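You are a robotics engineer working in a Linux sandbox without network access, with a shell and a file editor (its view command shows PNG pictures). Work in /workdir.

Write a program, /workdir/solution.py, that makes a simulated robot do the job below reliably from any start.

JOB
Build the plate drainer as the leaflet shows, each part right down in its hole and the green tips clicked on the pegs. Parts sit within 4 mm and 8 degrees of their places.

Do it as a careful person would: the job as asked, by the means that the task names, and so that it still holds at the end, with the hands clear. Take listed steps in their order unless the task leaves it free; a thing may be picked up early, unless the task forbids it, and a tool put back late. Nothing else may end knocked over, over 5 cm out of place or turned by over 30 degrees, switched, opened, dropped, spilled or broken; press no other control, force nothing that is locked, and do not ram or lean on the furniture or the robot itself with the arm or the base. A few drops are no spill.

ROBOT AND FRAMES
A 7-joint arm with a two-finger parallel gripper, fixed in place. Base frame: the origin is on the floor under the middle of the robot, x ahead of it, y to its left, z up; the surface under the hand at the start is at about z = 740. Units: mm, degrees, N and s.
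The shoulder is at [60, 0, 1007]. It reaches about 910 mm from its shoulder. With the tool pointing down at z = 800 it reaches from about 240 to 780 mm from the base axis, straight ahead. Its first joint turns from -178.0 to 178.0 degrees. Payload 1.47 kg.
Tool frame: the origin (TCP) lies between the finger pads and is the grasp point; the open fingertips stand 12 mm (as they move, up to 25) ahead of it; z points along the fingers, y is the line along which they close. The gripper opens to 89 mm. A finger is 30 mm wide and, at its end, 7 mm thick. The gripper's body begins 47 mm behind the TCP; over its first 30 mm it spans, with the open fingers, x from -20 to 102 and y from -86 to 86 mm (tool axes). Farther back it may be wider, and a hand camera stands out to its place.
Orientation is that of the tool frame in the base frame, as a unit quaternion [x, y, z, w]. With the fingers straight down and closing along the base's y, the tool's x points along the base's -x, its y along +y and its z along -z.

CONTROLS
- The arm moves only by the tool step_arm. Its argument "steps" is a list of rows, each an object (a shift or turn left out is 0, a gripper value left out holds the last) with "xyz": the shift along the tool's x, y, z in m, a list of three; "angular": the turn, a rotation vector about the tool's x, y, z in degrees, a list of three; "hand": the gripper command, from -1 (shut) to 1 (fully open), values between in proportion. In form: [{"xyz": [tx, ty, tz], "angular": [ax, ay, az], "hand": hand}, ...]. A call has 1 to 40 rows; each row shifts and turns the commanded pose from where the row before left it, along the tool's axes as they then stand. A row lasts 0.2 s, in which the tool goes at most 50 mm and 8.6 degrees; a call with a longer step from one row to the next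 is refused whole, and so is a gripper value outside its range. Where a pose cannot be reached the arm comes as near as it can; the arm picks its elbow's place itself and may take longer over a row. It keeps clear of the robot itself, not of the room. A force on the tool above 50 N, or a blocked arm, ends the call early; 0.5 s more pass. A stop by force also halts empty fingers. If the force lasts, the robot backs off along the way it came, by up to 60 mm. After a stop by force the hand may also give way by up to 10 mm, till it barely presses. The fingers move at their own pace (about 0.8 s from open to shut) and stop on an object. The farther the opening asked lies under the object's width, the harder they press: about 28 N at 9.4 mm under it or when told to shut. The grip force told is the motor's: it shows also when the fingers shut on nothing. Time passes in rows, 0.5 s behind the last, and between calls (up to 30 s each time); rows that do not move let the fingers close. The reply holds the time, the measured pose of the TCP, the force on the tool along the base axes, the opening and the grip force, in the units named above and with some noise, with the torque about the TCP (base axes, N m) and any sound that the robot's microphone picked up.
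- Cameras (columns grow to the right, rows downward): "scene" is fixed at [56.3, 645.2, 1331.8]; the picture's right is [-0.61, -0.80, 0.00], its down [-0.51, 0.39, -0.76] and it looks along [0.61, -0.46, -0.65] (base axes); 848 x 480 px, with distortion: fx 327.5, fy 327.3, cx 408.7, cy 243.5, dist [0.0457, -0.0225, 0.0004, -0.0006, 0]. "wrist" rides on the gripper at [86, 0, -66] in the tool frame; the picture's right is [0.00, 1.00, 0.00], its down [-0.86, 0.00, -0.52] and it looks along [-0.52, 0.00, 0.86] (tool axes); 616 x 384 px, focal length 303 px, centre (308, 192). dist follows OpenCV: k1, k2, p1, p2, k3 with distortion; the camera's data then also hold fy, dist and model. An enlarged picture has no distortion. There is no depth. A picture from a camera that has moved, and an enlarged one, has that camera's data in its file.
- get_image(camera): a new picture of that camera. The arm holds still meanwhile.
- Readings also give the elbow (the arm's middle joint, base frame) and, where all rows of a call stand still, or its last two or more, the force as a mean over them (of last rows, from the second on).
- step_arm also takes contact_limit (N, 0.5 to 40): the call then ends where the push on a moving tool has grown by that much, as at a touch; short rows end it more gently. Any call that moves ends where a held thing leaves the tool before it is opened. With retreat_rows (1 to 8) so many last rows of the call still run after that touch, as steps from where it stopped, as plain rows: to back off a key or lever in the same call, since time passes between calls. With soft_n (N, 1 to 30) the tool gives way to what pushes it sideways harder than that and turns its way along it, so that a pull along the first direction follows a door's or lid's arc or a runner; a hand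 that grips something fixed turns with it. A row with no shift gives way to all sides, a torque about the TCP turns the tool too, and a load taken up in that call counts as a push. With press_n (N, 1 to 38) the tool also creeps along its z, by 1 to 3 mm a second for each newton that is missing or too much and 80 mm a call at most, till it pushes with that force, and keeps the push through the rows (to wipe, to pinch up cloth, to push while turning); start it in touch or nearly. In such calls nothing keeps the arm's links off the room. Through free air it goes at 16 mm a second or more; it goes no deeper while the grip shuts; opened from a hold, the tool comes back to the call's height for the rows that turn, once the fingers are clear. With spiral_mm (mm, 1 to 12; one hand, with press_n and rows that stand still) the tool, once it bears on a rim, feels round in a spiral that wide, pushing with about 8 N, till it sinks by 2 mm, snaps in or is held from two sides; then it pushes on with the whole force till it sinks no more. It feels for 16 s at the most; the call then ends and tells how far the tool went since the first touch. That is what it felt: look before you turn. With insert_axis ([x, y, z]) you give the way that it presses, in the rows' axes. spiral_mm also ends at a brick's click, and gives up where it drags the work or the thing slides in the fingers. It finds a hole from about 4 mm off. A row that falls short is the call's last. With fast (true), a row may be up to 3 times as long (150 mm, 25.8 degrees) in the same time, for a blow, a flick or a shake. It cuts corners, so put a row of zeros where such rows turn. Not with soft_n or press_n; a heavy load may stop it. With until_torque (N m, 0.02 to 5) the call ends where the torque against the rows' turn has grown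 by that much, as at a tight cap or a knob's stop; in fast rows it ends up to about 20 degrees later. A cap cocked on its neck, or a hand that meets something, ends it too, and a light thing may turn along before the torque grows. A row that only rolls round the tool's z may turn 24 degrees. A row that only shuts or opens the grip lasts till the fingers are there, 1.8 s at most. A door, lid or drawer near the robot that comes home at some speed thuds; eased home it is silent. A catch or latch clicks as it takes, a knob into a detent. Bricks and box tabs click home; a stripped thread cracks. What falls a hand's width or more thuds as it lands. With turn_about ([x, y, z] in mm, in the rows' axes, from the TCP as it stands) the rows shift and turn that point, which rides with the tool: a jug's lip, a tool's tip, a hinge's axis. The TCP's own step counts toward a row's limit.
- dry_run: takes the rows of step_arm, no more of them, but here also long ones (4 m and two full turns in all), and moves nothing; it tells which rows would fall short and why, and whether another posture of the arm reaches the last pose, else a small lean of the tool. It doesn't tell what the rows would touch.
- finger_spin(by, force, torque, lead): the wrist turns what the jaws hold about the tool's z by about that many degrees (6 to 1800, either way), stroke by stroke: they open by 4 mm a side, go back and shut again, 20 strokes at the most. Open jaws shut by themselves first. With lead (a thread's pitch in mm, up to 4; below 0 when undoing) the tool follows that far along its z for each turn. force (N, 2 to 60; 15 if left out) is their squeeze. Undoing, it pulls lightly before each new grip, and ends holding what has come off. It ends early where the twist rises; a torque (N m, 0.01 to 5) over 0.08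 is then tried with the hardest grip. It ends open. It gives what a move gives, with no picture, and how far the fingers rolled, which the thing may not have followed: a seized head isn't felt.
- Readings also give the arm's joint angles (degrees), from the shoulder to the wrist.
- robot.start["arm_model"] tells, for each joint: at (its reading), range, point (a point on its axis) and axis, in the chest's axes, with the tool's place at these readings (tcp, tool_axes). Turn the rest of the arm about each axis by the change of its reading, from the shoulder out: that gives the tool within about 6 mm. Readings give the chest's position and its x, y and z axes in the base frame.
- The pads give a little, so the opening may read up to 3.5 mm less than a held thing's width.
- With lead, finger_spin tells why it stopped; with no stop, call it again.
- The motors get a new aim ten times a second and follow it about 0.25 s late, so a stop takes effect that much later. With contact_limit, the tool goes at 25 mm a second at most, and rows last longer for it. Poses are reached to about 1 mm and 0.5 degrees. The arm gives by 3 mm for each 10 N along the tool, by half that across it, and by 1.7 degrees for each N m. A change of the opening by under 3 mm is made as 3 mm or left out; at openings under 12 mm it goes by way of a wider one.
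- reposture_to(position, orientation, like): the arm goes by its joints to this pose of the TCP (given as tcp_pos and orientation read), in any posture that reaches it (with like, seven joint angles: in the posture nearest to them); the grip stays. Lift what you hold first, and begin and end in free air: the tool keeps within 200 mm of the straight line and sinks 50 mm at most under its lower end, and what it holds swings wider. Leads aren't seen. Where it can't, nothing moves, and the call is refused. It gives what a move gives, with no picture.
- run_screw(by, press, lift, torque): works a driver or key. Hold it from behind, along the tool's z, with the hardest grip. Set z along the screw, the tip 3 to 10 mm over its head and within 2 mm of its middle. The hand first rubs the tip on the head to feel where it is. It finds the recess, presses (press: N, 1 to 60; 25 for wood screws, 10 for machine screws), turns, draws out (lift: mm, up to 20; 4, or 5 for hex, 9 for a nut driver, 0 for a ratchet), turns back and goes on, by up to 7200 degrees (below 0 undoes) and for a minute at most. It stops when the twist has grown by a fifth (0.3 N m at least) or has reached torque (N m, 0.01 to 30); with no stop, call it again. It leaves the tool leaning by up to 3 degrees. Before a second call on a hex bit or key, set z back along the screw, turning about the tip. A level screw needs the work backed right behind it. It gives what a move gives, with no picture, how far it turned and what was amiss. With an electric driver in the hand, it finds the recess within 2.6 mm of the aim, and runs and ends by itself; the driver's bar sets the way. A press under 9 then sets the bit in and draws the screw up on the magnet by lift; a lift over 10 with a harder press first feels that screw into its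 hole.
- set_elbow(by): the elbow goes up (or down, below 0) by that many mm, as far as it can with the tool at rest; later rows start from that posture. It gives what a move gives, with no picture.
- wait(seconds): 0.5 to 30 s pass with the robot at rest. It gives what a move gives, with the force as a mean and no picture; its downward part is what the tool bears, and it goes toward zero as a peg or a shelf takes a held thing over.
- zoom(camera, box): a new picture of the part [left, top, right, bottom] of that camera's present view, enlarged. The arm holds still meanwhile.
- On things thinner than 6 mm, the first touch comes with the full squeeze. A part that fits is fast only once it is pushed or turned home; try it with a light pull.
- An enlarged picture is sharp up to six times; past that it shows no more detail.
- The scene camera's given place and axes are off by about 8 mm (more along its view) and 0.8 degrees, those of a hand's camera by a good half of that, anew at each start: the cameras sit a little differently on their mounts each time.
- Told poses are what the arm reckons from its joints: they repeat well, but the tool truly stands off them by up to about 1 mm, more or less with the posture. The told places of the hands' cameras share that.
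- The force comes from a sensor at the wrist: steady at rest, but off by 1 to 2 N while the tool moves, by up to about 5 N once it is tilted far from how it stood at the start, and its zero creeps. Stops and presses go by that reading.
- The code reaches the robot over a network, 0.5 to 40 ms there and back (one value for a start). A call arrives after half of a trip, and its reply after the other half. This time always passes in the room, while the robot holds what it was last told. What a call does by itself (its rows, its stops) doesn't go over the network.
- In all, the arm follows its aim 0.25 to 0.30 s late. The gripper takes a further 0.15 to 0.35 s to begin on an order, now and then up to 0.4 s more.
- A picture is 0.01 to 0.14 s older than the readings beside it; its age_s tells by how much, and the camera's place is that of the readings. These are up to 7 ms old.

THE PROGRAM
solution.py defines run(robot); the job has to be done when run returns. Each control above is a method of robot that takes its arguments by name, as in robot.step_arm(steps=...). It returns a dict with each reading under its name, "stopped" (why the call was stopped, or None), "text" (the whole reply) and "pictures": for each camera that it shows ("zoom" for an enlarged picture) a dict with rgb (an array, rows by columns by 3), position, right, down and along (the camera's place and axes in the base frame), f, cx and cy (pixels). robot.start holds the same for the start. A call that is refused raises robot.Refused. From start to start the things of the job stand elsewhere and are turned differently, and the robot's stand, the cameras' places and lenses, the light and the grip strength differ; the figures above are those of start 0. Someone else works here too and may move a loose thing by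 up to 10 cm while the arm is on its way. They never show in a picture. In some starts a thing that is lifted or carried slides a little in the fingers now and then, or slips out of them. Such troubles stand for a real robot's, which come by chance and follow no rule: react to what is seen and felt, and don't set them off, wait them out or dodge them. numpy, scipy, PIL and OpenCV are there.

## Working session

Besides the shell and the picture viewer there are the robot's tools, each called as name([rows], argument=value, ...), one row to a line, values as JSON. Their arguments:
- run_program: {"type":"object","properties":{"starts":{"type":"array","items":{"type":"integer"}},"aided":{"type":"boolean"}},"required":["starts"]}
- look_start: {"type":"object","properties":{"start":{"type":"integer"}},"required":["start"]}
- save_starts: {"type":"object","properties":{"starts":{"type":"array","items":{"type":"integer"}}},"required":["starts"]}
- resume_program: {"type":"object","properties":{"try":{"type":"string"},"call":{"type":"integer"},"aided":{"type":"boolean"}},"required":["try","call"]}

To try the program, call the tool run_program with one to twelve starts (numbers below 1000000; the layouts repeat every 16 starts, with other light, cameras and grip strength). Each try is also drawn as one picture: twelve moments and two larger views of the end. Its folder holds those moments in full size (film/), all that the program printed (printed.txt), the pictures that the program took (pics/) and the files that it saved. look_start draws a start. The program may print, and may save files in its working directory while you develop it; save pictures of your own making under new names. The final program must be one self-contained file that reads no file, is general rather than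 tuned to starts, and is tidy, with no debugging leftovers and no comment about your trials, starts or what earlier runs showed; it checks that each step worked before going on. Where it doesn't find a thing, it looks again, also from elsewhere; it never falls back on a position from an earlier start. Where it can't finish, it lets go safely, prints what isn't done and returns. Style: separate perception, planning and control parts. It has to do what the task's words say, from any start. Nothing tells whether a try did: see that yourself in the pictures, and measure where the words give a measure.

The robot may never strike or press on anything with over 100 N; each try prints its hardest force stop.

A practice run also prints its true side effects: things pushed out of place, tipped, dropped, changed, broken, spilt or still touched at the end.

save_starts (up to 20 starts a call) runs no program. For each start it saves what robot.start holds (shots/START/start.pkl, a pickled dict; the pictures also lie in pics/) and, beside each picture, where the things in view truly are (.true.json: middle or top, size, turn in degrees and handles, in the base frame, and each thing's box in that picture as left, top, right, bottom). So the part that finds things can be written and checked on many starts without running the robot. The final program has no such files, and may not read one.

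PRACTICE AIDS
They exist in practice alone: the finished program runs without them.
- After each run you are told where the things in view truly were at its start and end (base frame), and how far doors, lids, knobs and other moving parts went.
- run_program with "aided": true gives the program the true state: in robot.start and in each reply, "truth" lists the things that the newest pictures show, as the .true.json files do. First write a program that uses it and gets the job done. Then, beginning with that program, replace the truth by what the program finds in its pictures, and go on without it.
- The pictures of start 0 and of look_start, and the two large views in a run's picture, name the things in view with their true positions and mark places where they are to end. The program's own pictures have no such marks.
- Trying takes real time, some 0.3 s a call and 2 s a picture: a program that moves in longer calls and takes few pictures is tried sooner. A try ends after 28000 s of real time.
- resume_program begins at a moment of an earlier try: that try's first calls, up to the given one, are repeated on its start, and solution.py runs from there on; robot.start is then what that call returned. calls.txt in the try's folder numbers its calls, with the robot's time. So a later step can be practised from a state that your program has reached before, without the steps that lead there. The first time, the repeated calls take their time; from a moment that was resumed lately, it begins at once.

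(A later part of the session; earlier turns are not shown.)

View /workdir/tmp/m.png

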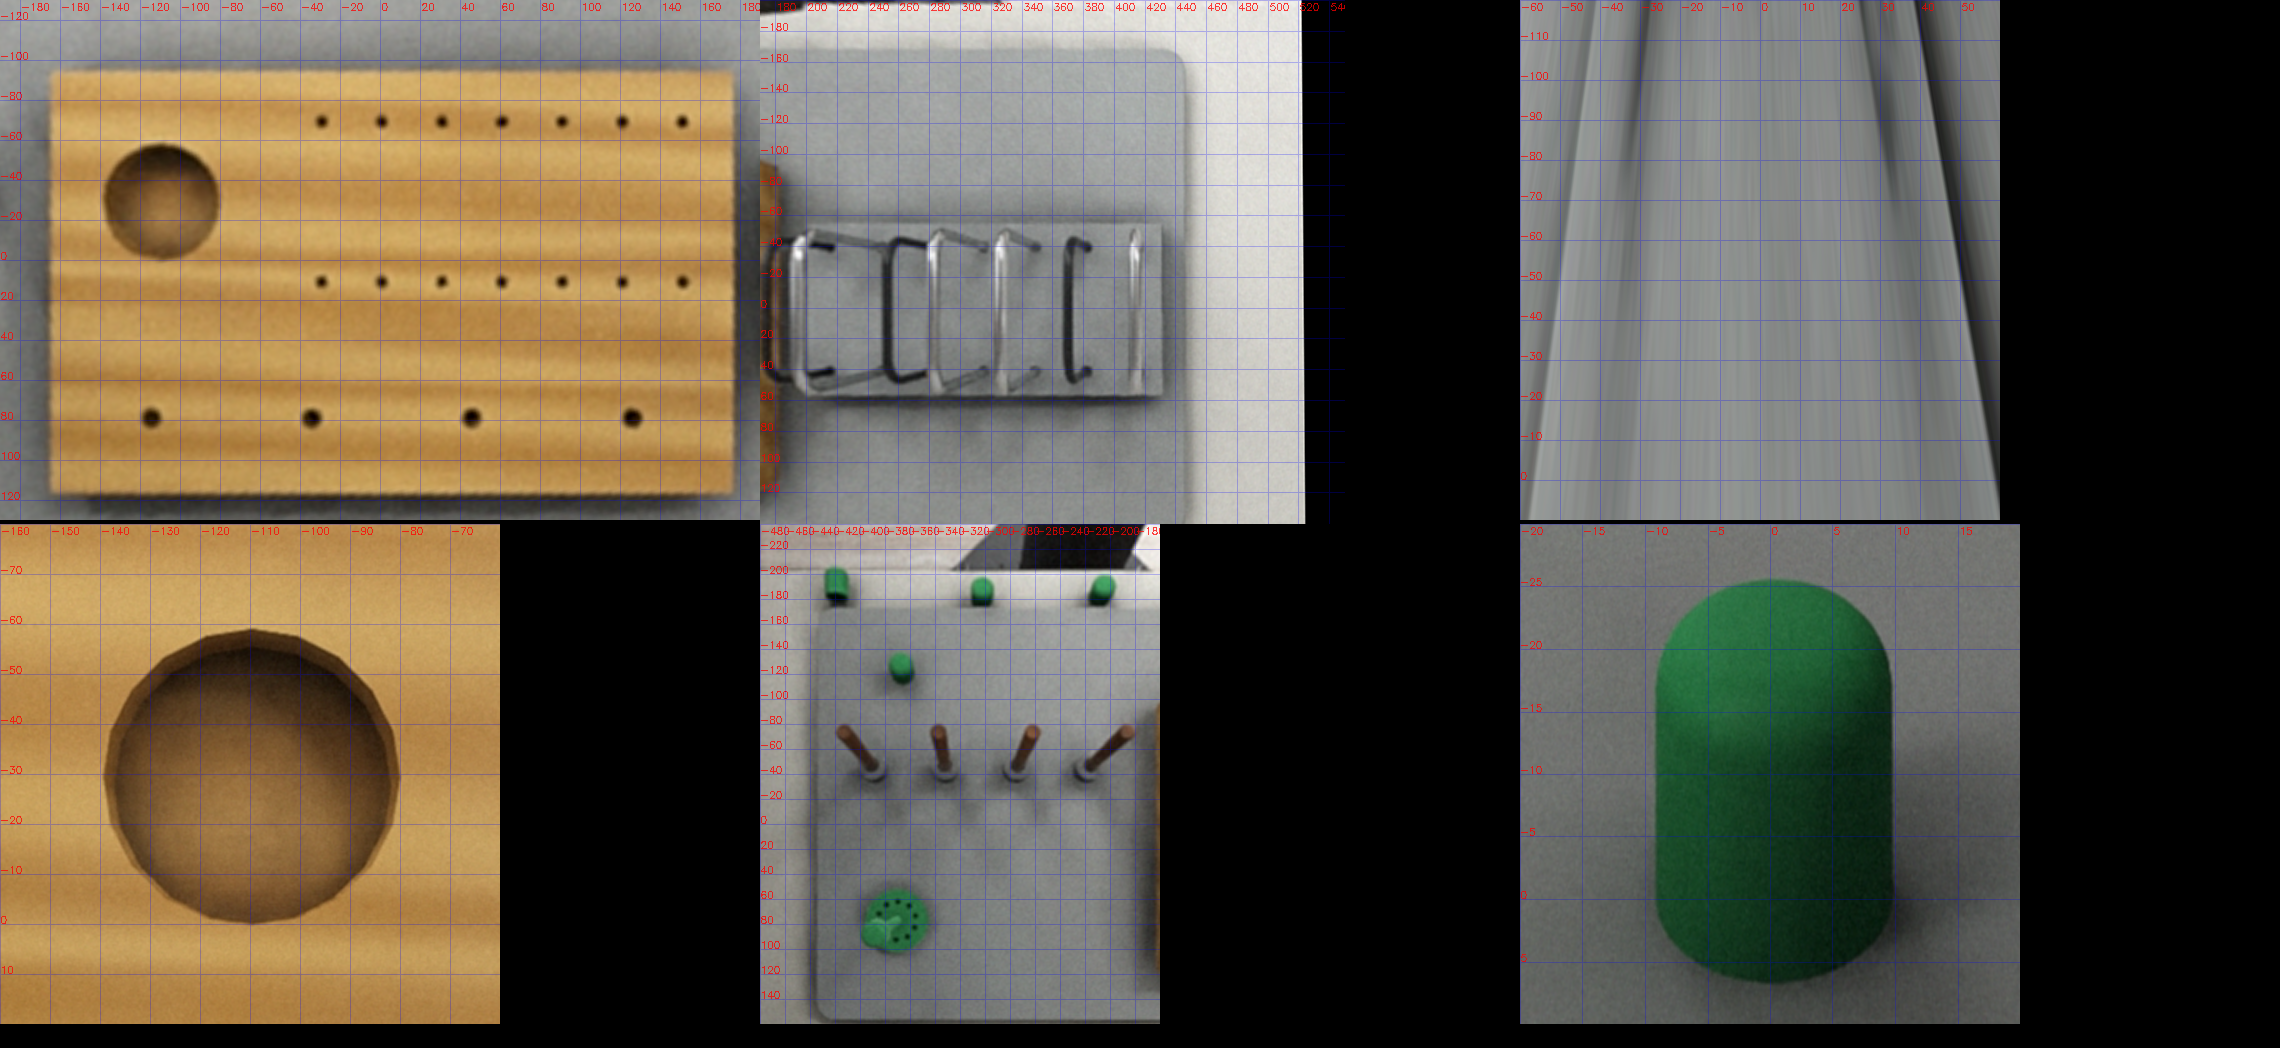

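View /workdir/tmp/m2.png

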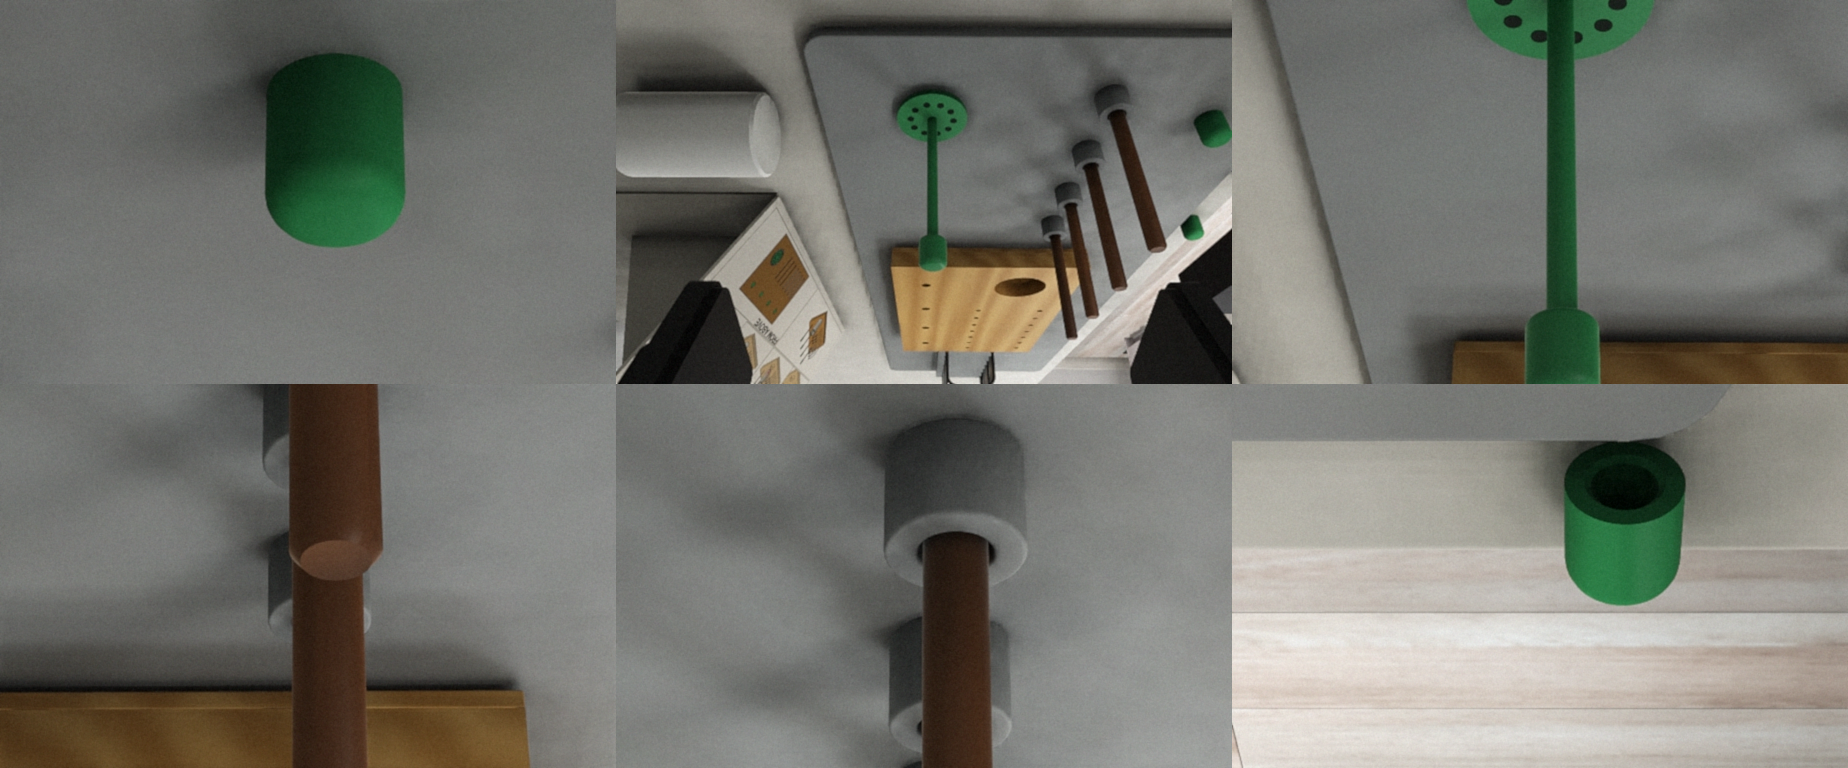

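```bash
cd /workdir; mkdir -p src
cat > src/10_geometry.py <<'EOF'
"""Builds the plate drainer: pegs, green tips, tall hoops, low hoops, pot, drain insert.

Lengths are mm, angles degrees. A pose is a 4 x 4 matrix in the base frame; most
helpers also take stacks of poses.
"""
import cv2
import numpy as np
from scipy.optimize import least_squares
from scipy.spatial.transform import Rotation

# =============================================================================
# Geometry
# =============================================================================

X, Y, Z = np.eye(3)
NOWHERE = np.zeros(3)


class Trouble(Exception):
    """A step that could not be done."""


def length(vectors):
    return np.sqrt((np.asarray(vectors) ** 2).sum(-1))


def unit(vectors):
    return vectors / (length(vectors)[..., None] + 1e-12)


def wrap(angle):
    return (angle + 180.0) % 360.0 - 180.0


def angle_between(a, b):
    return np.degrees(np.arccos(np.clip((unit(a) * unit(b)).sum(-1), -1, 1)))


def heading(vectors):
    return np.degrees(np.arctan2(vectors[..., 1], vectors[..., 0]))


def shift(offsets):
    offsets = np.asarray(offsets, float)
    poses = np.tile(np.eye(4), offsets.shape[:-1] + (1, 1))
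    poses[..., :3, 3] = offsets
    return poses


def turn(axis, angles=1.0):
    """Turns by rotation vectors, or about one axis by each of the angles."""
    vectors = np.asarray(angles, float)[..., None] * np.asarray(axis, float)
    poses = shift(np.zeros(vectors.shape))
    matrices = Rotation.from_rotvec(vectors.reshape(-1, 3), degrees=True).as_matrix()
    poses[..., :3, :3] = matrices.reshape(vectors.shape + (3,))
    return poses


def turn_of(poses):
    vectors = Rotation.from_matrix(poses[..., :3, :3].reshape(-1, 3, 3)).as_rotvec(degrees=True)
    return vectors.reshape(poses.shape[:-2] + (3,))


def swing(a, b):
    """Rotation vector of the smallest turn from direction a to direction b."""
    return unit(np.cross(a, b)) * angle_between(a, b)[..., None]


def pose_from(axes, position):
    left, _, right = np.linalg.svd(np.array(axes, float).T)
    pose = shift(position)
    pose[:3, :3] = left @ right
    return pose


def inverse(poses):
    return np.linalg.inv(poses)


def place(poses, points):
    """Points given in the poses' own frames, in the outer frame."""
    points = np.asarray(points, float)
    if points.ndim == 1:
        return poses[..., :3, :3] @ points + poses[..., :3, 3]
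    return points @ np.swapaxes(poses[..., :3, :3], -1, -2) + poses[..., None, :3, 3]


def origin(poses):
    return poses[..., :3, 3]


def axis_z(poses):
    return poses[..., :3, 2]


def lattice(*values):
    """Every combination of the values, one to a row."""
    return np.stack(np.meshgrid(*values, indexing="ij"), -1).reshape(-1, len(values)).astype(float)


def span(first, last, step):
    return np.linspace(first, last, int(np.ceil(abs(last - first) / step)) + 1)


def along(corners, step):
    """Evenly spread points on a line through the corners, with their directions and spacing."""
    corners = np.asarray(corners, float)
    way = np.r_[0, np.cumsum(length(np.diff(corners, axis=0)))]
    count = max(1, round(way[-1] / step))
    marks = (np.arange(count) + 0.5) * way[-1] / count
    points = np.column_stack([np.interp(marks, way, column) for column in corners.T])
    directions = unit(np.diff(corners, axis=0))[np.searchsorted(way, marks) - 1]
    return points, directions, way[-1] / count


def circle(radius, height, count, centre=(0, 0)):
    angles = np.radians(np.arange(count) * 360.0 / count)
    return np.column_stack([centre[0] + radius * np.cos(angles), centre[1] + radius * np.sin(angles),
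                            np.full(count, height)])


def box_distance(points, low, high):
    """Signed distance of points from an axis-parallel box."""
    out = np.maximum(low - points, points - high)
    return length(np.maximum(out, 0)) + np.minimum(out.max(-1), 0)


class Outline:
    """The lines along which a thing shows edges, as samples in its own frame.

    A sample is a point of a centre line, its direction and the radius of the rounding
    about it. The edge lies where the line of sight grazes that rounding. It counts while
    its outward normal lies within two bounds and its face is turned to the camera.
    """

    def __init__(self, table=np.zeros((0, 17))):
        self.table = table
        self.point, self.direction, self.bound_a, self.bound_b, self.face = (
            table[:, 3 * i:3 * i + 3] for i in range(5))
        self.radius, self.weight = table[:, 15], table[:, 16]

    def __add__(self, other):
        return Outline(np.vstack([self.table, other.table]))

    @classmethod
    def of(cls, points, directions, weight, radius=0.0, bounds=(NOWHERE, NOWHERE), face=NOWHERE):
        vectors = [np.broadcast_to(v, points.shape) for v in (points, directions, *bounds, face)]
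        return cls(np.column_stack(vectors + [np.full(len(points), v) for v in (radius, weight)]))

    @classmethod
    def rod(cls, corners, radius, step):
        points, directions, spacing = along(corners, step)
        return cls.of(points, directions, spacing, radius) + cls.of(points, -directions, spacing, radius)

    @classmethod
    def rim(cls, radius, height, way, count, rounding=0.0):
        """The end of a turned part, as far as it is on the silhouette; way is Z or -Z."""
        points = circle(radius - rounding, height - way[2] * rounding, count)
        outward = circle(1, 0, count)
        sides = [cls.of(points, sign * np.cross(Z, outward), 2 * np.pi * radius / count, rounding,
                        (outward, way)) for sign in (1, -1)]
        return sides[0] + sides[1]

    @classmethod
    def ring(cls, radius, height, face, count, centre=(0, 0)):
        """A sharp round edge on a flat face."""
        return cls.of(circle(radius, height, count, centre), np.cross(Z, circle(1, 0, count)),
                      2 * np.pi * radius / count, face=face)

    @classmethod
    def rectangle(cls, low, high, step):
        """Sharp straight edges on the face z = 0."""
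        corners = [(x, y, 0) for x, y in (low, (high[0], low[1]), high, (low[0], high[1]), low)]
        return cls.of(*along(corners, step), face=Z)

    def moved(self, pose):
        vectors = [v @ pose[:3, :3].T for v in (self.direction, self.bound_a, self.bound_b, self.face)]
        return Outline(np.column_stack([place(pose, self.point), *vectors, self.radius, self.weight]))

    def thinned(self, count):
        share = max(1.0, len(self.table) / count)
        table = self.table[np.arange(0, len(self.table) - 0.5, share).astype(int)].copy()
        table[:, 16] *= share
        return Outline(table)

    def seen_from(self, eyes):
        """Edge points, their outward normals and their visible lengths (0 where unseen)."""
        sight = self.point - eyes[..., None, :]
        normals = np.cross(self.direction, sight)
        aside = length(normals) + 1e-9
        normals /= aside[..., None]
        seen = (((normals * self.bound_a).sum(-1) >= 0) & ((normals * self.bound_b).sum(-1) >= 0)
                & ((sight * self.face).sum(-1) <= 0) & (aside > 1.1 * self.radius))
        grazed = self.radius / np.sqrt(np.maximum(1 - (self.radius / aside) ** 2, 0.1))
        points = self.point + grazed[..., None] * normals
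        return points, normals, seen * self.weight * aside / length(sight)


EOF
cat > build.sh <<'EOF'
#!/bin/bash
# build.sh [devtail.py]
cd /workdir; cat src/*.py > sol.py; cat sol.py $1 > solution.py; python3 -m py_compile solution.py
EOF
chmod +x build.sh
```

```text
(no output)
```

```bash
cd /workdir; cat > src/20_kit.py <<'EOF'
# =============================================================================
# The kit and the hand: sizes and shapes
# =============================================================================

TABLE_GUESS = 740.0
BOARD_HALF = np.array([105.0, 170.0])
BOARD_THICKNESS = 26.0
MAT_HALF = np.array([165.0, 430.0])
MAT_THICKNESS = 10.0
HOLE_DEPTH = 18.0
HOOP_HALF = 40.0

# Seats in the board's frame: origin amid its top, x toward the peg row, y away from the recess.
PEG_SEATS = [(68.0, y) for y in (-120.0, -40.0, 40.0, 120.0)]
HOOP_SEATS = [(-40.0, 145.0 - 30.0 * i) for i in range(7)]
POT_SEAT = (-40.0, -115.0)
HOOP_HOLES = [(x + side * HOOP_HALF, y) for x, y in HOOP_SEATS for side in (-1, 1)]
HOLES = np.array([(x, y, 0.0) for x, y in HOOP_HOLES + PEG_SEATS])

DOWN = turn(X, 180.0)
CAMERA_IN_TOOL = pose_from([(0, 1, 0), (-0.856, 0, -0.517), (-0.517, 0, 0.856)], (86.5, 0, -66.7))
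WIDEST = 88.8
PAD_HALF = 15.0


def fingertip(opening):
    """How far the fingertips stand ahead of the TCP; the fingers swing on 55 mm links."""
    return np.sqrt(55.0 ** 2 - (opening / 2 - 8.2) ** 2) - 29.4


def finger_boxes(opening):
    """Pads first, then the bars and links behind them, as (low, high) corners in the tool frame."""
    gap, tip = opening / 2, fingertip(opening)
    boxes = []
    for half, inner, outer, back, front in ((PAD_HALF, gap, gap + 7, 42, 0), (9, gap + 7, gap + 14.5, 40, 11),
                                            (15, gap, gap + 18, 58, 36), (15, gap, gap + 35, 66, 52),
                                            (12, 0, gap + 55, 105, 62)):
        boxes += [((-half, inner, tip - back), (half, outer, tip - front)),
                  ((-half, -outer, tip - back), (half, -inner, tip - front))]
    return np.array(boxes, float)


BODY_BOXES = np.array([((-27, -58, -100), (27, 58, -47)), ((-40, -58, -170), (40, 58, -100)),
                       ((66, -16, -90), (108, 16, -46)), ((30, -8, -145), (85, 8, -75)),
                       ((-68, -25, -160), (-35, 25, -90)), ((-50, -50, -290), (50, 50, -170))], float)


class Grasp:
    """A way to hold a part: the tool's pose in the part's frame, and the width held."""

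    def __init__(self, pose, width, opening, cost):
        self.pose, self.width, self.opening, self.cost = pose, width, opening, cost


def rod_grasp(tilt, height, width, opening, cost=0.0, bite=10.0, offset=NOWHERE):
    """Holds something round along z; tilt 0 is from above, and its sign picks the camera's side."""
    sin, cos = np.sin(np.radians(abs(tilt))), np.cos(np.radians(abs(tilt)))
    if abs(tilt) <= 30:
        across, level = bite * sin, height - bite * cos
    else:
        # A part that lies on its side leaves room only for the pad's leading corner.
        corner = min(width / 2 - 1.3, 12.0)
        forward = min(corner * sin / max(abs(cos), 1e-6), 2 * PAD_HALF * sin)
        middle = (corner * abs(cos) / sin - forward) / 2
        across = corner - PAD_HALF * abs(cos)
        level = height - np.copysign(1, cos) * (middle + PAD_HALF * sin)
    pose = (shift((np.sign(tilt) * across, 0, level)) @ DOWN @ turn(Y, tilt)
            @ shift((0, 0, -fingertip(width))))
    if tilt < 0:
        pose = turn(Z, 180.0) @ pose
    return Grasp(shift(offset) @ pose, width, opening, cost + abs(tilt) / 30)


def rod_grasps(height, width, opening, bite):
    tilts = [0] + [sign * tilt for tilt in (15, 30, 45, 60, 75, 90, 105, 120, 135) for sign in (1, -1)]
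    return [rod_grasp(tilt, height, width, opening, bite=bite) for tilt in tilts]


def hoop_grasps(height, wire):
    """By the bar, rolled so that the camera sees both feet; a flat hoop also by a leg."""
    grasps = []
    for roll, pitch in lattice((-35, -20, 20, 35), (-30, -15, 0, 15, 30)):
        pose = (shift((0, 0, height - wire / 2)) @ DOWN @ turn(X, roll) @ turn(Y, pitch)
                @ shift((0, 0, 9.0 - fingertip(wire))))
        grasps.append(Grasp(pose, wire, wire + 12, (abs(roll) - 20 + abs(pitch)) / 20))
    for tilt, side in lattice((-90, -75, -60, -45, 45, 60, 75, 90), (-1, 1)):
        grasp = rod_grasp(tilt, height - 34, wire, wire + 16, cost=3.0, offset=(0, side * HOOP_HALF, 0))
        grasp.pose = turn(Z, 90.0) @ grasp.pose
        grasps.append(grasp)
    return grasps


def balls_along(corners, radius):
    points = along(corners, radius * 1.5)[0]
    return np.column_stack([points, np.full(len(points), radius)])


def balls_round(radius, height, size):
    points = circle(radius - size, height, int(4 * radius / size))
    return np.column_stack([points, np.full(len(points), size)])


class Kind:
    """A kind of thing. A part's frame has z up and its origin under the part as it stands."""

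    def __init__(self, name, outline, height=0.0, colour=None, balls=None, grasps=(), lying=None,
                 spins=np.arange(0, 360, 15)):
        self.name, self.outline, self.height, self.colour = name, outline, height, colour
        self.balls, self.grasps, self.spins = balls, grasps, turn(Z, spins)
        self.rough = outline.thinned(90)
        self.middle = np.array([0, 0, height / 2])
        self.size = length(outline.point - self.middle).max()
        self.standing = np.eye(4)
        self.lying = None if lying is None else lying @ shift(-self.middle)


def make_peg(radius=5.0, height=115.0):
    outline = (Outline.rod([(0, 0, 3), (0, 0, height - 3)], radius, 3.0)
               + Outline.rim(radius - 0.3, height, Z, 24, 2.0) + Outline.rim(radius - 0.3, 0, -Z, 24, 2.0))
    return Kind("peg", outline, height, "brown", balls_along([(0, 0, 1), (0, 0, height - 1)], radius),
                rod_grasps(height - 16, 2 * radius, 28.0, 12.0), shift((0, 0, radius)) @ turn(Y, 90.0))


def make_tip(radius=9.5, height=21.5, rounding=5.5):
    outline = (Outline.rod([(0, 0, 0), (0, 0, height - rounding)], radius, 1.5)
               + Outline.rim(radius, height, Z, 32, rounding) + Outline.rim(radius, 0, -Z, 32))
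    balls = np.vstack([[(0, 0, height - radius, radius)], balls_round(radius, 2.5, 2.5)])
    return Kind("tip", outline, height, "green", balls, rod_grasps(9.0, 2 * radius, 36.0, 5.0),
                shift((0, 0, radius)) @ turn(Y, 90.0))


def make_hoop(name, height, radius=3.0, bend=14.0):
    quarter = np.radians(np.linspace(0, 90, 7))
    corner = np.column_stack([HOOP_HALF - bend + bend * np.cos(quarter), 0 * quarter,
                              height - radius - bend + bend * np.sin(quarter)])
    half = np.vstack([[(HOOP_HALF, 0, 1.0)], corner])
    wire = np.vstack([half, half[::-1] * (-1, 1, 1)])
    outline = Outline.rod(wire, radius, 3.0)
    for side in (-1, 1):
        outline += Outline.rim(radius, 0, -Z, 12, 1.0).moved(shift((side * HOOP_HALF, 0, 0)))
    return Kind(name, outline, height, None, balls_along(wire, radius), hoop_grasps(height, 2 * radius),
                shift((0, 0, radius)) @ turn(X, 90.0), (0, 180))


def make_pot(radius=29.0, height=95.0, wall=3.0):
    outline = (Outline.rod([(0, 0, 3), (0, 0, height)], radius, 4.0) + Outline.rim(radius, 0, -Z, 40, 2.5)
               + Outline.rim(radius, height, Z, 40) + Outline.ring(radius - wall, height, Z, 32))
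    balls = [balls_round(radius, level, 3.0) for level in (3.0, height - 3)]
    balls += [balls_round(radius, level, 5.0) for level in span(14, height - 14, 12)]
    return Kind("pot", outline, height, None, np.vstack(balls), rod_grasps(height - 28, 2 * radius, 82.0, 8.0),
                shift((0, 0, radius)) @ turn(Y, 90.0))


def make_insert(radius=24.5, height=118.0, stem=3.5, knob=8.0, neck=98.0, disc=3.0):
    outline = (Outline.rim(radius, 0, -Z, 40) + Outline.rim(radius, disc, Z, 40)
               + Outline.rod([(0, 0, 25), (0, 0, neck - 5)], stem, 4.0) + Outline.rim(knob, neck, -Z, 20, 2.0)
               + Outline.rod([(0, 0, neck + 2), (0, 0, height - 3)], knob, 3.0)
               + Outline.rim(knob, height, Z, 20, 3.0))
    balls = np.vstack([balls_round(radius, 3.0, 3.0), balls_along([(0, 0, 3), (0, 0, neck)], stem),
                       [(0, 0, neck + knob, knob), (0, 0, height - knob, knob)]])
    droop = np.degrees(np.arcsin((radius - knob) / (height - 5)))
    return Kind("insert", outline, height, "green", balls, rod_grasps(height - 10, 2 * knob, 40.0, 5.0),
                shift((0, 0, (radius + knob) / 2 - 0.3)) @ turn(Y, 90.0 + droop))


def make_board():
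    outline = Outline.rectangle(-BOARD_HALF, BOARD_HALF, 12.0) + Outline.ring(29.3, 0, Z, 24, POT_SEAT)
    for centres, radius in ((HOOP_HOLES, 3.6), (PEG_SEATS, 5.4)):
        for centre in centres:
            outline += Outline.ring(radius, 0, Z, 10, centre)
    return Kind("board", outline)


PEG, TIP, POT, INSERT = make_peg(), make_tip(), make_pot(), make_insert()
TALL_HOOP, LOW_HOOP = make_hoop("tall hoop", 108.0), make_hoop("low hoop", 76.0)
BOARD = make_board()
MAT = Kind("mat", Outline.rectangle(-MAT_HALF, MAT_HALF, 20.0))


EOF
cat > src/30_perception.py <<'EOF'
# =============================================================================
# Perception
# =============================================================================

class View:
    """A picture from the hand camera. The camera tells how it truly sits on its mount."""

    def __init__(self, picture, camera, opening):
        self.rgb = np.asarray(picture["rgb"], np.float32)
        self.told = pose_from([picture[k] for k in ("right", "down", "along")], picture["position"])
        self.focal = picture["f"]
        self.centre = np.array([picture["cx"], picture["cy"]]) - 0.5
        self.camera, self.opening = camera, opening
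        self.kept = {}

    @property
    def pose(self):
        return self.told @ self.camera.error

    def keep(self, key, make):
        if key not in self.kept:
            self.kept[key] = make()
        return self.kept[key]

    def forget(self):
        self.kept = {}

    def pixels(self, local):
        return local[..., :2] / np.maximum(local[..., 2:], 1e-3) * self.focal + self.centre

    def project(self, points):
        return self.pixels(place(inverse(self.pose), points))

    def rays(self, pixels):
        local = np.concatenate([(pixels - self.centre) / self.focal, np.ones(pixels.shape[:-1] + (1,))], -1)
        return local @ self.pose[:3, :3].T

    def on_level(self, pixels, level):
        rays, eye = self.rays(pixels), origin(self.pose)
        return eye + rays * ((level - eye[2]) / np.minimum(rays[..., 2:], -1e-3))

    def sample(self, image, pixels):
        """Nearest values of a picture-sized array."""
        columns = np.clip(pixels[..., 0] + 0.5, 0, image.shape[1] - 1).astype(int)
        rows = np.clip(pixels[..., 1] + 0.5, 0, image.shape[0] - 1).astype(int)
        return image[rows, columns]

    def clear(self):
        """Where the picture shows something other than the fingers."""
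        def make():
            mask = np.zeros(self.rgb.shape[:2], np.uint8)
            mask[3:-3, 3:-3] = 1
            for low, high in finger_boxes(self.opening)[:8]:
                corners = lattice(*zip(low - 0.8, high + 0.8))
                pixels = self.pixels(place(inverse(CAMERA_IN_TOOL @ self.camera.error), corners))
                cv2.fillConvexPoly(mask, cv2.convexHull(np.clip(pixels, -9999, 9999).astype(np.int32)), 0)
            return mask > 0
        return self.keep("clear", make)

    def shows(self, points):
        return self.sample(self.clear(), self.project(points))

    def colour(self, name):
        """How much each pixel is of that colour, from 0 to 1."""
        def make():
            return colour_share(cv2.GaussianBlur(self.rgb, (0, 0), 0.8) / self.camera.white, name)
        return self.keep(name, make)

    def slopes(self):
        return self.keep("slopes", lambda: slopes_of(cv2.GaussianBlur(self.rgb, (0, 0), 1.0)))

    def faintest(self):
        """The least slope that stands out from the grain."""
        return self.keep("faintest", lambda: 0.5 + 2.0 * np.percentile(length(self.slopes()[0][::4, ::4]), 40))

    def evidence(self, colour, blur):
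        """Edge directions as complex numbers, spread over blur pixels.

        With a colour they point out of it; without, their angle is doubled and so has no sign.
        """
        blur = 2 ** (round(2 * np.log2(max(blur, 1.0))) / 2)

        def make():
            if colour:
                across, down = slopes_of(cv2.GaussianBlur(self.colour(colour), (0, 0), blur))
                field = -(across + 1j * down) * 2.8 * blur
            else:
                across, down = self.slopes()
                power = (across ** 2 + down ** 2).sum(-1) + (1.5 * self.faintest()) ** 2
                parts = [cv2.GaussianBlur(part.sum(-1) / power, (0, 0), blur)
                         for part in (across ** 2 - down ** 2, 2 * across * down)]
                field = (parts[0] + 1j * parts[1]) * max(1.0, blur / 2)
            return (field / np.maximum(1, abs(field))).astype(np.complex64)
        return self.keep((colour, blur), make)

    def expect(self, outline, poses, floor=None):
        """Where an outline shows: points in the camera's frame, pixels, normals and weights."""
        to_camera = inverse(self.pose) @ poses
        points, normals, weights = outline.seen_from(origin(inverse(to_camera)))
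        local = place(to_camera, points)
        pixels = self.pixels(local)
        normals = unit(normals @ np.swapaxes(to_camera[..., :2, :3], -1, -2))
        weights = weights * self.sample(self.clear(), pixels)
        if floor is not None:
            weights = weights * (local @ self.pose[2, :3] + self.pose[2, 3] > floor)
        return local, pixels, normals, weights


def slopes_of(image):
    return cv2.Sobel(image, cv2.CV_32F, 1, 0) / 8, cv2.Sobel(image, cv2.CV_32F, 0, 1) / 8


def colour_share(rgb, name):
    red, green, blue = np.moveaxis(rgb, -1, 0)
    if name == "green":
        share = ((green - np.maximum(red, blue)) / (green + 10) - 0.10) / 0.12
    elif name == "brown":
        share = ((red - green) / (red + 10) - 0.27) / 0.08
    else:
        share = np.minimum((red - blue) / (red + 20) - 0.25, (red - green) / (red + 20) - 0.03) / 0.06
    return np.clip(share, 0, 1).astype(np.float32)


def white_of(views):
    """The colour cast, from the greyish pixels."""
    rgb = np.vstack([view.rgb[::4, ::4].reshape(-1, 3) for view in views])
    grey = rgb[(rgb.min(1) > 50) & (rgb.max(1) < 245) & (rgb.min(1) > 0.75 * rgb.max(1))]
    return np.median(grey / grey.mean(1, keepdims=True), axis=0) if len(grey) else np.ones(3, np.float32)


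# ---- the board, and the camera's seat on its mount

def wood_centres(picture, level):
    """Where the patches of wood in any camera's picture lie at that level, the largest first."""
    wood = colour_share(np.asarray(picture["rgb"], np.float32), "wood") > 0.5
    _, _, stats, centres = cv2.connectedComponentsWithStats(
        cv2.morphologyEx(wood.astype(np.uint8), cv2.MORPH_OPEN, np.ones((5, 5))))
    found = []
    for index in 1 + np.argsort(-stats[1:, cv2.CC_STAT_AREA])[:3]:
        right, down = (centres[index] - (picture["cx"], picture["cy"])) / picture["f"]
        ray = np.array([right, down, 1.0]) @ np.array([picture[k] for k in ("right", "down", "along")])
        if ray[2] < -0.2 and stats[index, cv2.CC_STAT_AREA] > 400:
            found.append(picture["position"] + ray * (level - picture["position"][2]) / ray[2])
    return found


def hole_spots(view, level):
    """Middles of the small dark spots in wood, in pixels."""
    size = 2 * int(10 * view.focal / (origin(view.pose)[2] - level)) + 1
    red, wood = view.rgb[..., 0], view.colour("wood")
    around = cv2.morphologyEx(cv2.GaussianBlur(red, (0, 0), 1.0), cv2.MORPH_CLOSE, np.ones((size, size)))
    dark = 1 - red / (around + 1)
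    count, labels, stats, _ = cv2.connectedComponentsWithStats((dark > 0.35).astype(np.uint8))
    spots = []
    for index in range(1, count):
        left, top, width, height, area = stats[index]
        if (area < 8 or max(width, height) > min(size, 2.5 * min(width, height)) or min(left, top) < 6
                or left + width > red.shape[1] - 6 or top + height > red.shape[0] - 6):
            continue
        window = np.s_[top - 5:top + height + 5, left - 5:left + width + 5]
        spot = cv2.dilate((labels[window] == index).astype(np.uint8), np.ones((5, 5)))
        ring = cv2.dilate(spot, np.ones((5, 5))) > spot
        if wood[window][ring].mean() > 0.9 and dark[window][ring].max() < 0.25:
            moments = cv2.moments(np.clip((dark[window] - 0.1) / 0.4, 0, 1) * spot)
            spots.append((left - 5 + moments["m10"] / moments["m00"], top - 5 + moments["m01"] / moments["m00"]))
    return np.array(spots).reshape(-1, 2)


def recognise_board(view, level):
    """The board's pose from its pattern of holes, or None."""
    spots = hole_spots(view, level)
    if len(spots) < 12:
        return None
    points = view.on_level(spots, level)
    steps = points[:, None] - points
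    gaps = length(steps) + 1e6 * np.eye(len(points))
    pitch = np.median(gaps.min(1))
    if abs(pitch - 30) > 8:
        return None
    eye = origin(view.pose)
    points = eye + (points - eye) * 30 / pitch
    rows = np.degrees(np.angle(np.exp(2j * np.radians(heading(steps[abs(gaps - pitch) < 3]))).sum())) / 2
    poses = np.concatenate([shift((points[:, None] - place(facing, HOLES)).reshape(-1, 3)) @ facing
                            for facing in turn(Z, [rows - 90, rows + 90])])
    found = length(place(poses, HOLES)[:, :, None] - points).min(-1) < 7
    best = found.sum(1).argmax()
    return poses[best] if found[best].sum() >= 14 and found[best, -4:].sum() >= 2 else None


def calibrate(views, board, camera):
    """Fits the camera's seat and the board's pose to the holes seen; returns the board's pose."""
    pairs = []
    for view in views:
        spots = hole_spots(view, board[2, 3])
        gaps = length(view.on_level(spots, board[2, 3])[:, None] - place(board, HOLES))
        near = gaps.min(1) < 14
        if near.sum() >= 5:
            pairs.append((view, spots[near], HOLES[gaps.argmin(1)[near]]))
    if len(pairs) < 4:
        raise Trouble("the board's holes show in too few pictures")
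    # The unknowns: the camera's error, the board's, and that of the arm's reckoning in each view.
    spreads = np.array([(5, 5, 8, 0.7, 0.7, 0.7), (50, 50, 50, 0.02, 0.02, 10)]
                       + [(0.5, 0.5, 0.5, 0.08, 0.08, 0.08)] * len(pairs))

    def motions(values):
        values = values.reshape(-1, 6) * spreads
        return shift(values[:, :3]) @ turn(values[:, 3:])

    def misses(values):
        error, board_error, *view_errors = motions(values)
        found = [view.pixels(place(inverse(view.told @ error @ slack) @ board @ board_error, holes)) - spots
                 for (view, spots, holes), slack in zip(pairs, view_errors)]
        return np.r_[np.concatenate(found).ravel() / 0.2, values]

    solution = least_squares(misses, np.zeros(spreads.size), loss="soft_l1", f_scale=3.0)
    if np.median(abs(solution.fun)) > 3:
        raise Trouble("the pictures of the board do not agree")
    camera.error, board_error = motions(solution.x)[:2]
    return board @ board_error


# ---- fitting outlines to pictures

class Fit:
    """A fitted pose; quality is the share of the outline that lies on edges."""

    def __init__(self, kind, pose, quality, views):
        self.kind, self.pose, self.quality, self.views = kind, pose, quality, views


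def agreement(kind, views, poses, blur, floor=None):
    """How well each of many poses fits the pictures, to within about blur mm."""
    scores = []
    for some in np.array_split(poses, 1 + len(poses) // 2000):
        total, seen = 0.0, kind.rough.weight.sum() / 3
        for view in views:
            local, pixels, normals, weights = view.expect(kind.rough, some, floor)
            if weights.any():
                scale = view.focal / np.median(local[..., 2][weights > 0])
                facing = (normals[..., 0] - 1j * normals[..., 1]) ** (1 if kind.colour else 2)
                found = view.sample(view.evidence(kind.colour, blur * scale), pixels)
                total = total + (weights * (found * facing).real).sum(-1)
                seen = seen + weights.sum(-1)
        scores.append(np.broadcast_to(total / seen, len(some)))
    return np.concatenate(scores)


def match_edges(kind, view, pose, reach, floor):
    """Looks for an edge across each sample of the outline.

    Returns the samples, the normals of the planes of sight through the edges found (both in
    the base frame), the samples' weights, whether an edge was found, and mm to a pixel.
    """
    local, pixels, normals, weights = view.expect(kind.outline, pose, floor)
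    local, pixels, normals, weights = (values[weights > 0] for values in (local, pixels, normals, weights))
    if len(local) < 8:
        return None
    scale = np.median(local[:, 2]) / view.focal
    width = max(reach / scale, 1.5)
    offsets = np.arange(-int(2 * width) - 6, int(2 * width) + 7) / 2
    grid = (pixels[:, None] + offsets[:, None] * normals[:, None]).astype(np.float32)

    def profile(image):
        return cv2.remap(image, grid, None, cv2.INTER_LINEAR, borderMode=cv2.BORDER_REPLICATE)

    across, down = map(profile, view.slopes())
    a, b = normals[:, 0, None, None], normals[:, 1, None, None]
    strength = length(across * a + down * b)
    merit = np.sqrt(strength) * (strength > np.maximum(view.faintest(), 1.5 * length(down * a - across * b)))
    if kind.colour:
        share = profile(view.colour(kind.colour))
        change = np.roll(share, 5, 1) - np.roll(share, -5, 1)
        merit = merit * change * (change > 0.25)
    peak = (strength >= np.roll(strength, 1, 1)) & (strength > np.roll(strength, -1, 1))
    merit = merit * peak * (abs(offsets) <= width) * np.exp(-(offsets / width) ** 2)
    rows, best = np.arange(len(local)), np.clip(merit.argmax(1), 1, len(offsets) - 2)
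    before, at, after = (strength[rows, best + i] for i in (-1, 0, 1))
    offset = offsets[best] + 0.25 * (after - before) / np.maximum(2 * at - before - after, 1e-6)
    found = merit.max(1) > 0
    edges = (pixels + (offset * found)[:, None] * normals - view.centre) / view.focal
    planes = unit(np.column_stack([normals, -(normals * edges).sum(1)]))
    return place(view.pose, local), planes @ view.pose[:3, :3].T, weights, found, scale


def refine(kind, views, pose, spread, frame=None, prior=None, floor=None, reaches=(3.0, 2.0, 1.2, 0.8)):
    """Draws a pose onto the edges. It may leave the prior by about spread: three shifts and
    three turns in the given frame (if none, level axes through the part's middle)."""
    prior = pose if prior is None else prior
    frame = shift(place(prior, kind.middle)) if frame is None else frame
    stiffness = 1 / np.array(spread, float) ** 2
    for reach in reaches:
        matches = [(view, match_edges(kind, view, pose, reach, floor)) for view in views]
        matches = [(origin(view.pose), *match) for view, match in matches if match]
        if not matches:
            return Fit(kind, pose, 0.0, 0)
        start = inverse(pose)
        for _ in range(3):
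            away = inverse(frame) @ pose @ inverse(prior) @ frame
            matrix, pull = np.diag(stiffness), -stiffness * np.r_[origin(away), turn_of(away)]
            shares = []
            for eye, points, planes, weights, found, scale in matches:
                points = place(pose @ start, points)
                gaps = ((points - eye) * planes).sum(1)
                levers = np.radians(np.cross(points - origin(frame), planes))
                rows = np.hstack([planes @ frame[:3, :3], levers @ frame[:3, :3]])
                noise = 0.12 + 0.4 * scale
                trust = found * weights * 60 / kind.outline.weight.sum() / noise ** 2
                trust = trust / (1 + (gaps / max(noise, reach / 3)) ** 2)
                matrix += rows.T @ (rows * trust[:, None])
                pull -= rows.T @ (gaps * trust)
                shares.append(((found * weights * np.exp(-(gaps / noise / 2.5) ** 2)).sum(), weights.sum()))
            step = np.linalg.solve(matrix, pull)
            pose = frame @ shift(step[:3]) @ turn(step[3:]) @ inverse(frame) @ pose
    met, seen = np.array(shares).T
    return Fit(kind, pose, met.sum() / seen.sum(), int((met > 0.1 * kind.outline.weight.sum()).sum()))


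def home_in(kind, views, pose, blur, freedom, frame=None, floor=None):
    """Random search round a rough pose, ever finer; freedom weighs the three shifts and turns."""
    random = np.random.default_rng(0)
    scales = np.array(freedom, float) * np.repeat([0.8, np.degrees(0.8 / kind.size)], 3)
    while blur > 0.9:
        centre = shift(place(pose, kind.middle)) if frame is None else frame
        steps = random.normal(size=(160, 6)) * scales * blur
        steps[0] = 0
        trials = centre @ shift(steps[:, :3]) @ turn(steps[:, 3:]) @ inverse(centre) @ pose
        pose = trials[agreement(kind, views, trials, blur, floor).argmax()]
        blur *= 0.75
    return pose


def search(kind, views, guesses, blur, count, freedom=(1, 1, 0.5, 0.5, 0.5, 1), floor=None):
    """Fits from the most promising of many guesses, the best first."""
    if not len(guesses):
        return []
    scores = agreement(kind, views, guesses, blur, floor)
    ends = place(guesses, [(0, 0, 0), (0, 0, kind.height)])
    spread = np.maximum(freedom, 1e-3) * np.repeat([10.0, 20.0], 3)
    fits = []
    while len(fits) < count and scores.max() > 0.05:
        best = scores.argmax()
        pose = home_in(kind, views, guesses[best], blur, freedom, floor=floor)
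        fits.append(refine(kind, views, pose, spread, floor=floor, reaches=(2.0, 1.2, 0.8)))
        scores[length(ends - ends[best]).max(1) < 3 * blur] = 0
    return sorted(fits, key=lambda fit: -fit.quality)


def in_colour(kind, views, points, slack):
    """Which points lie in the kind's colour, give or take slack mm, in most views that show them."""
    hits, seen = np.zeros(points.shape[:-1]), np.zeros(points.shape[:-1])
    for view in views:
        size = 2 * int(slack * view.focal / 300 + 0.5) + 1
        pixels = view.project(points)
        shown = view.sample(view.clear(), pixels)
        hits += shown * (view.sample(cv2.dilate(view.colour(kind.colour), np.ones((size, size))), pixels) > 0.5)
        seen += shown
    return (hits >= min(2, len(views))) & (hits > 0.6 * seen)


EOF
```

```text
(no output)
```

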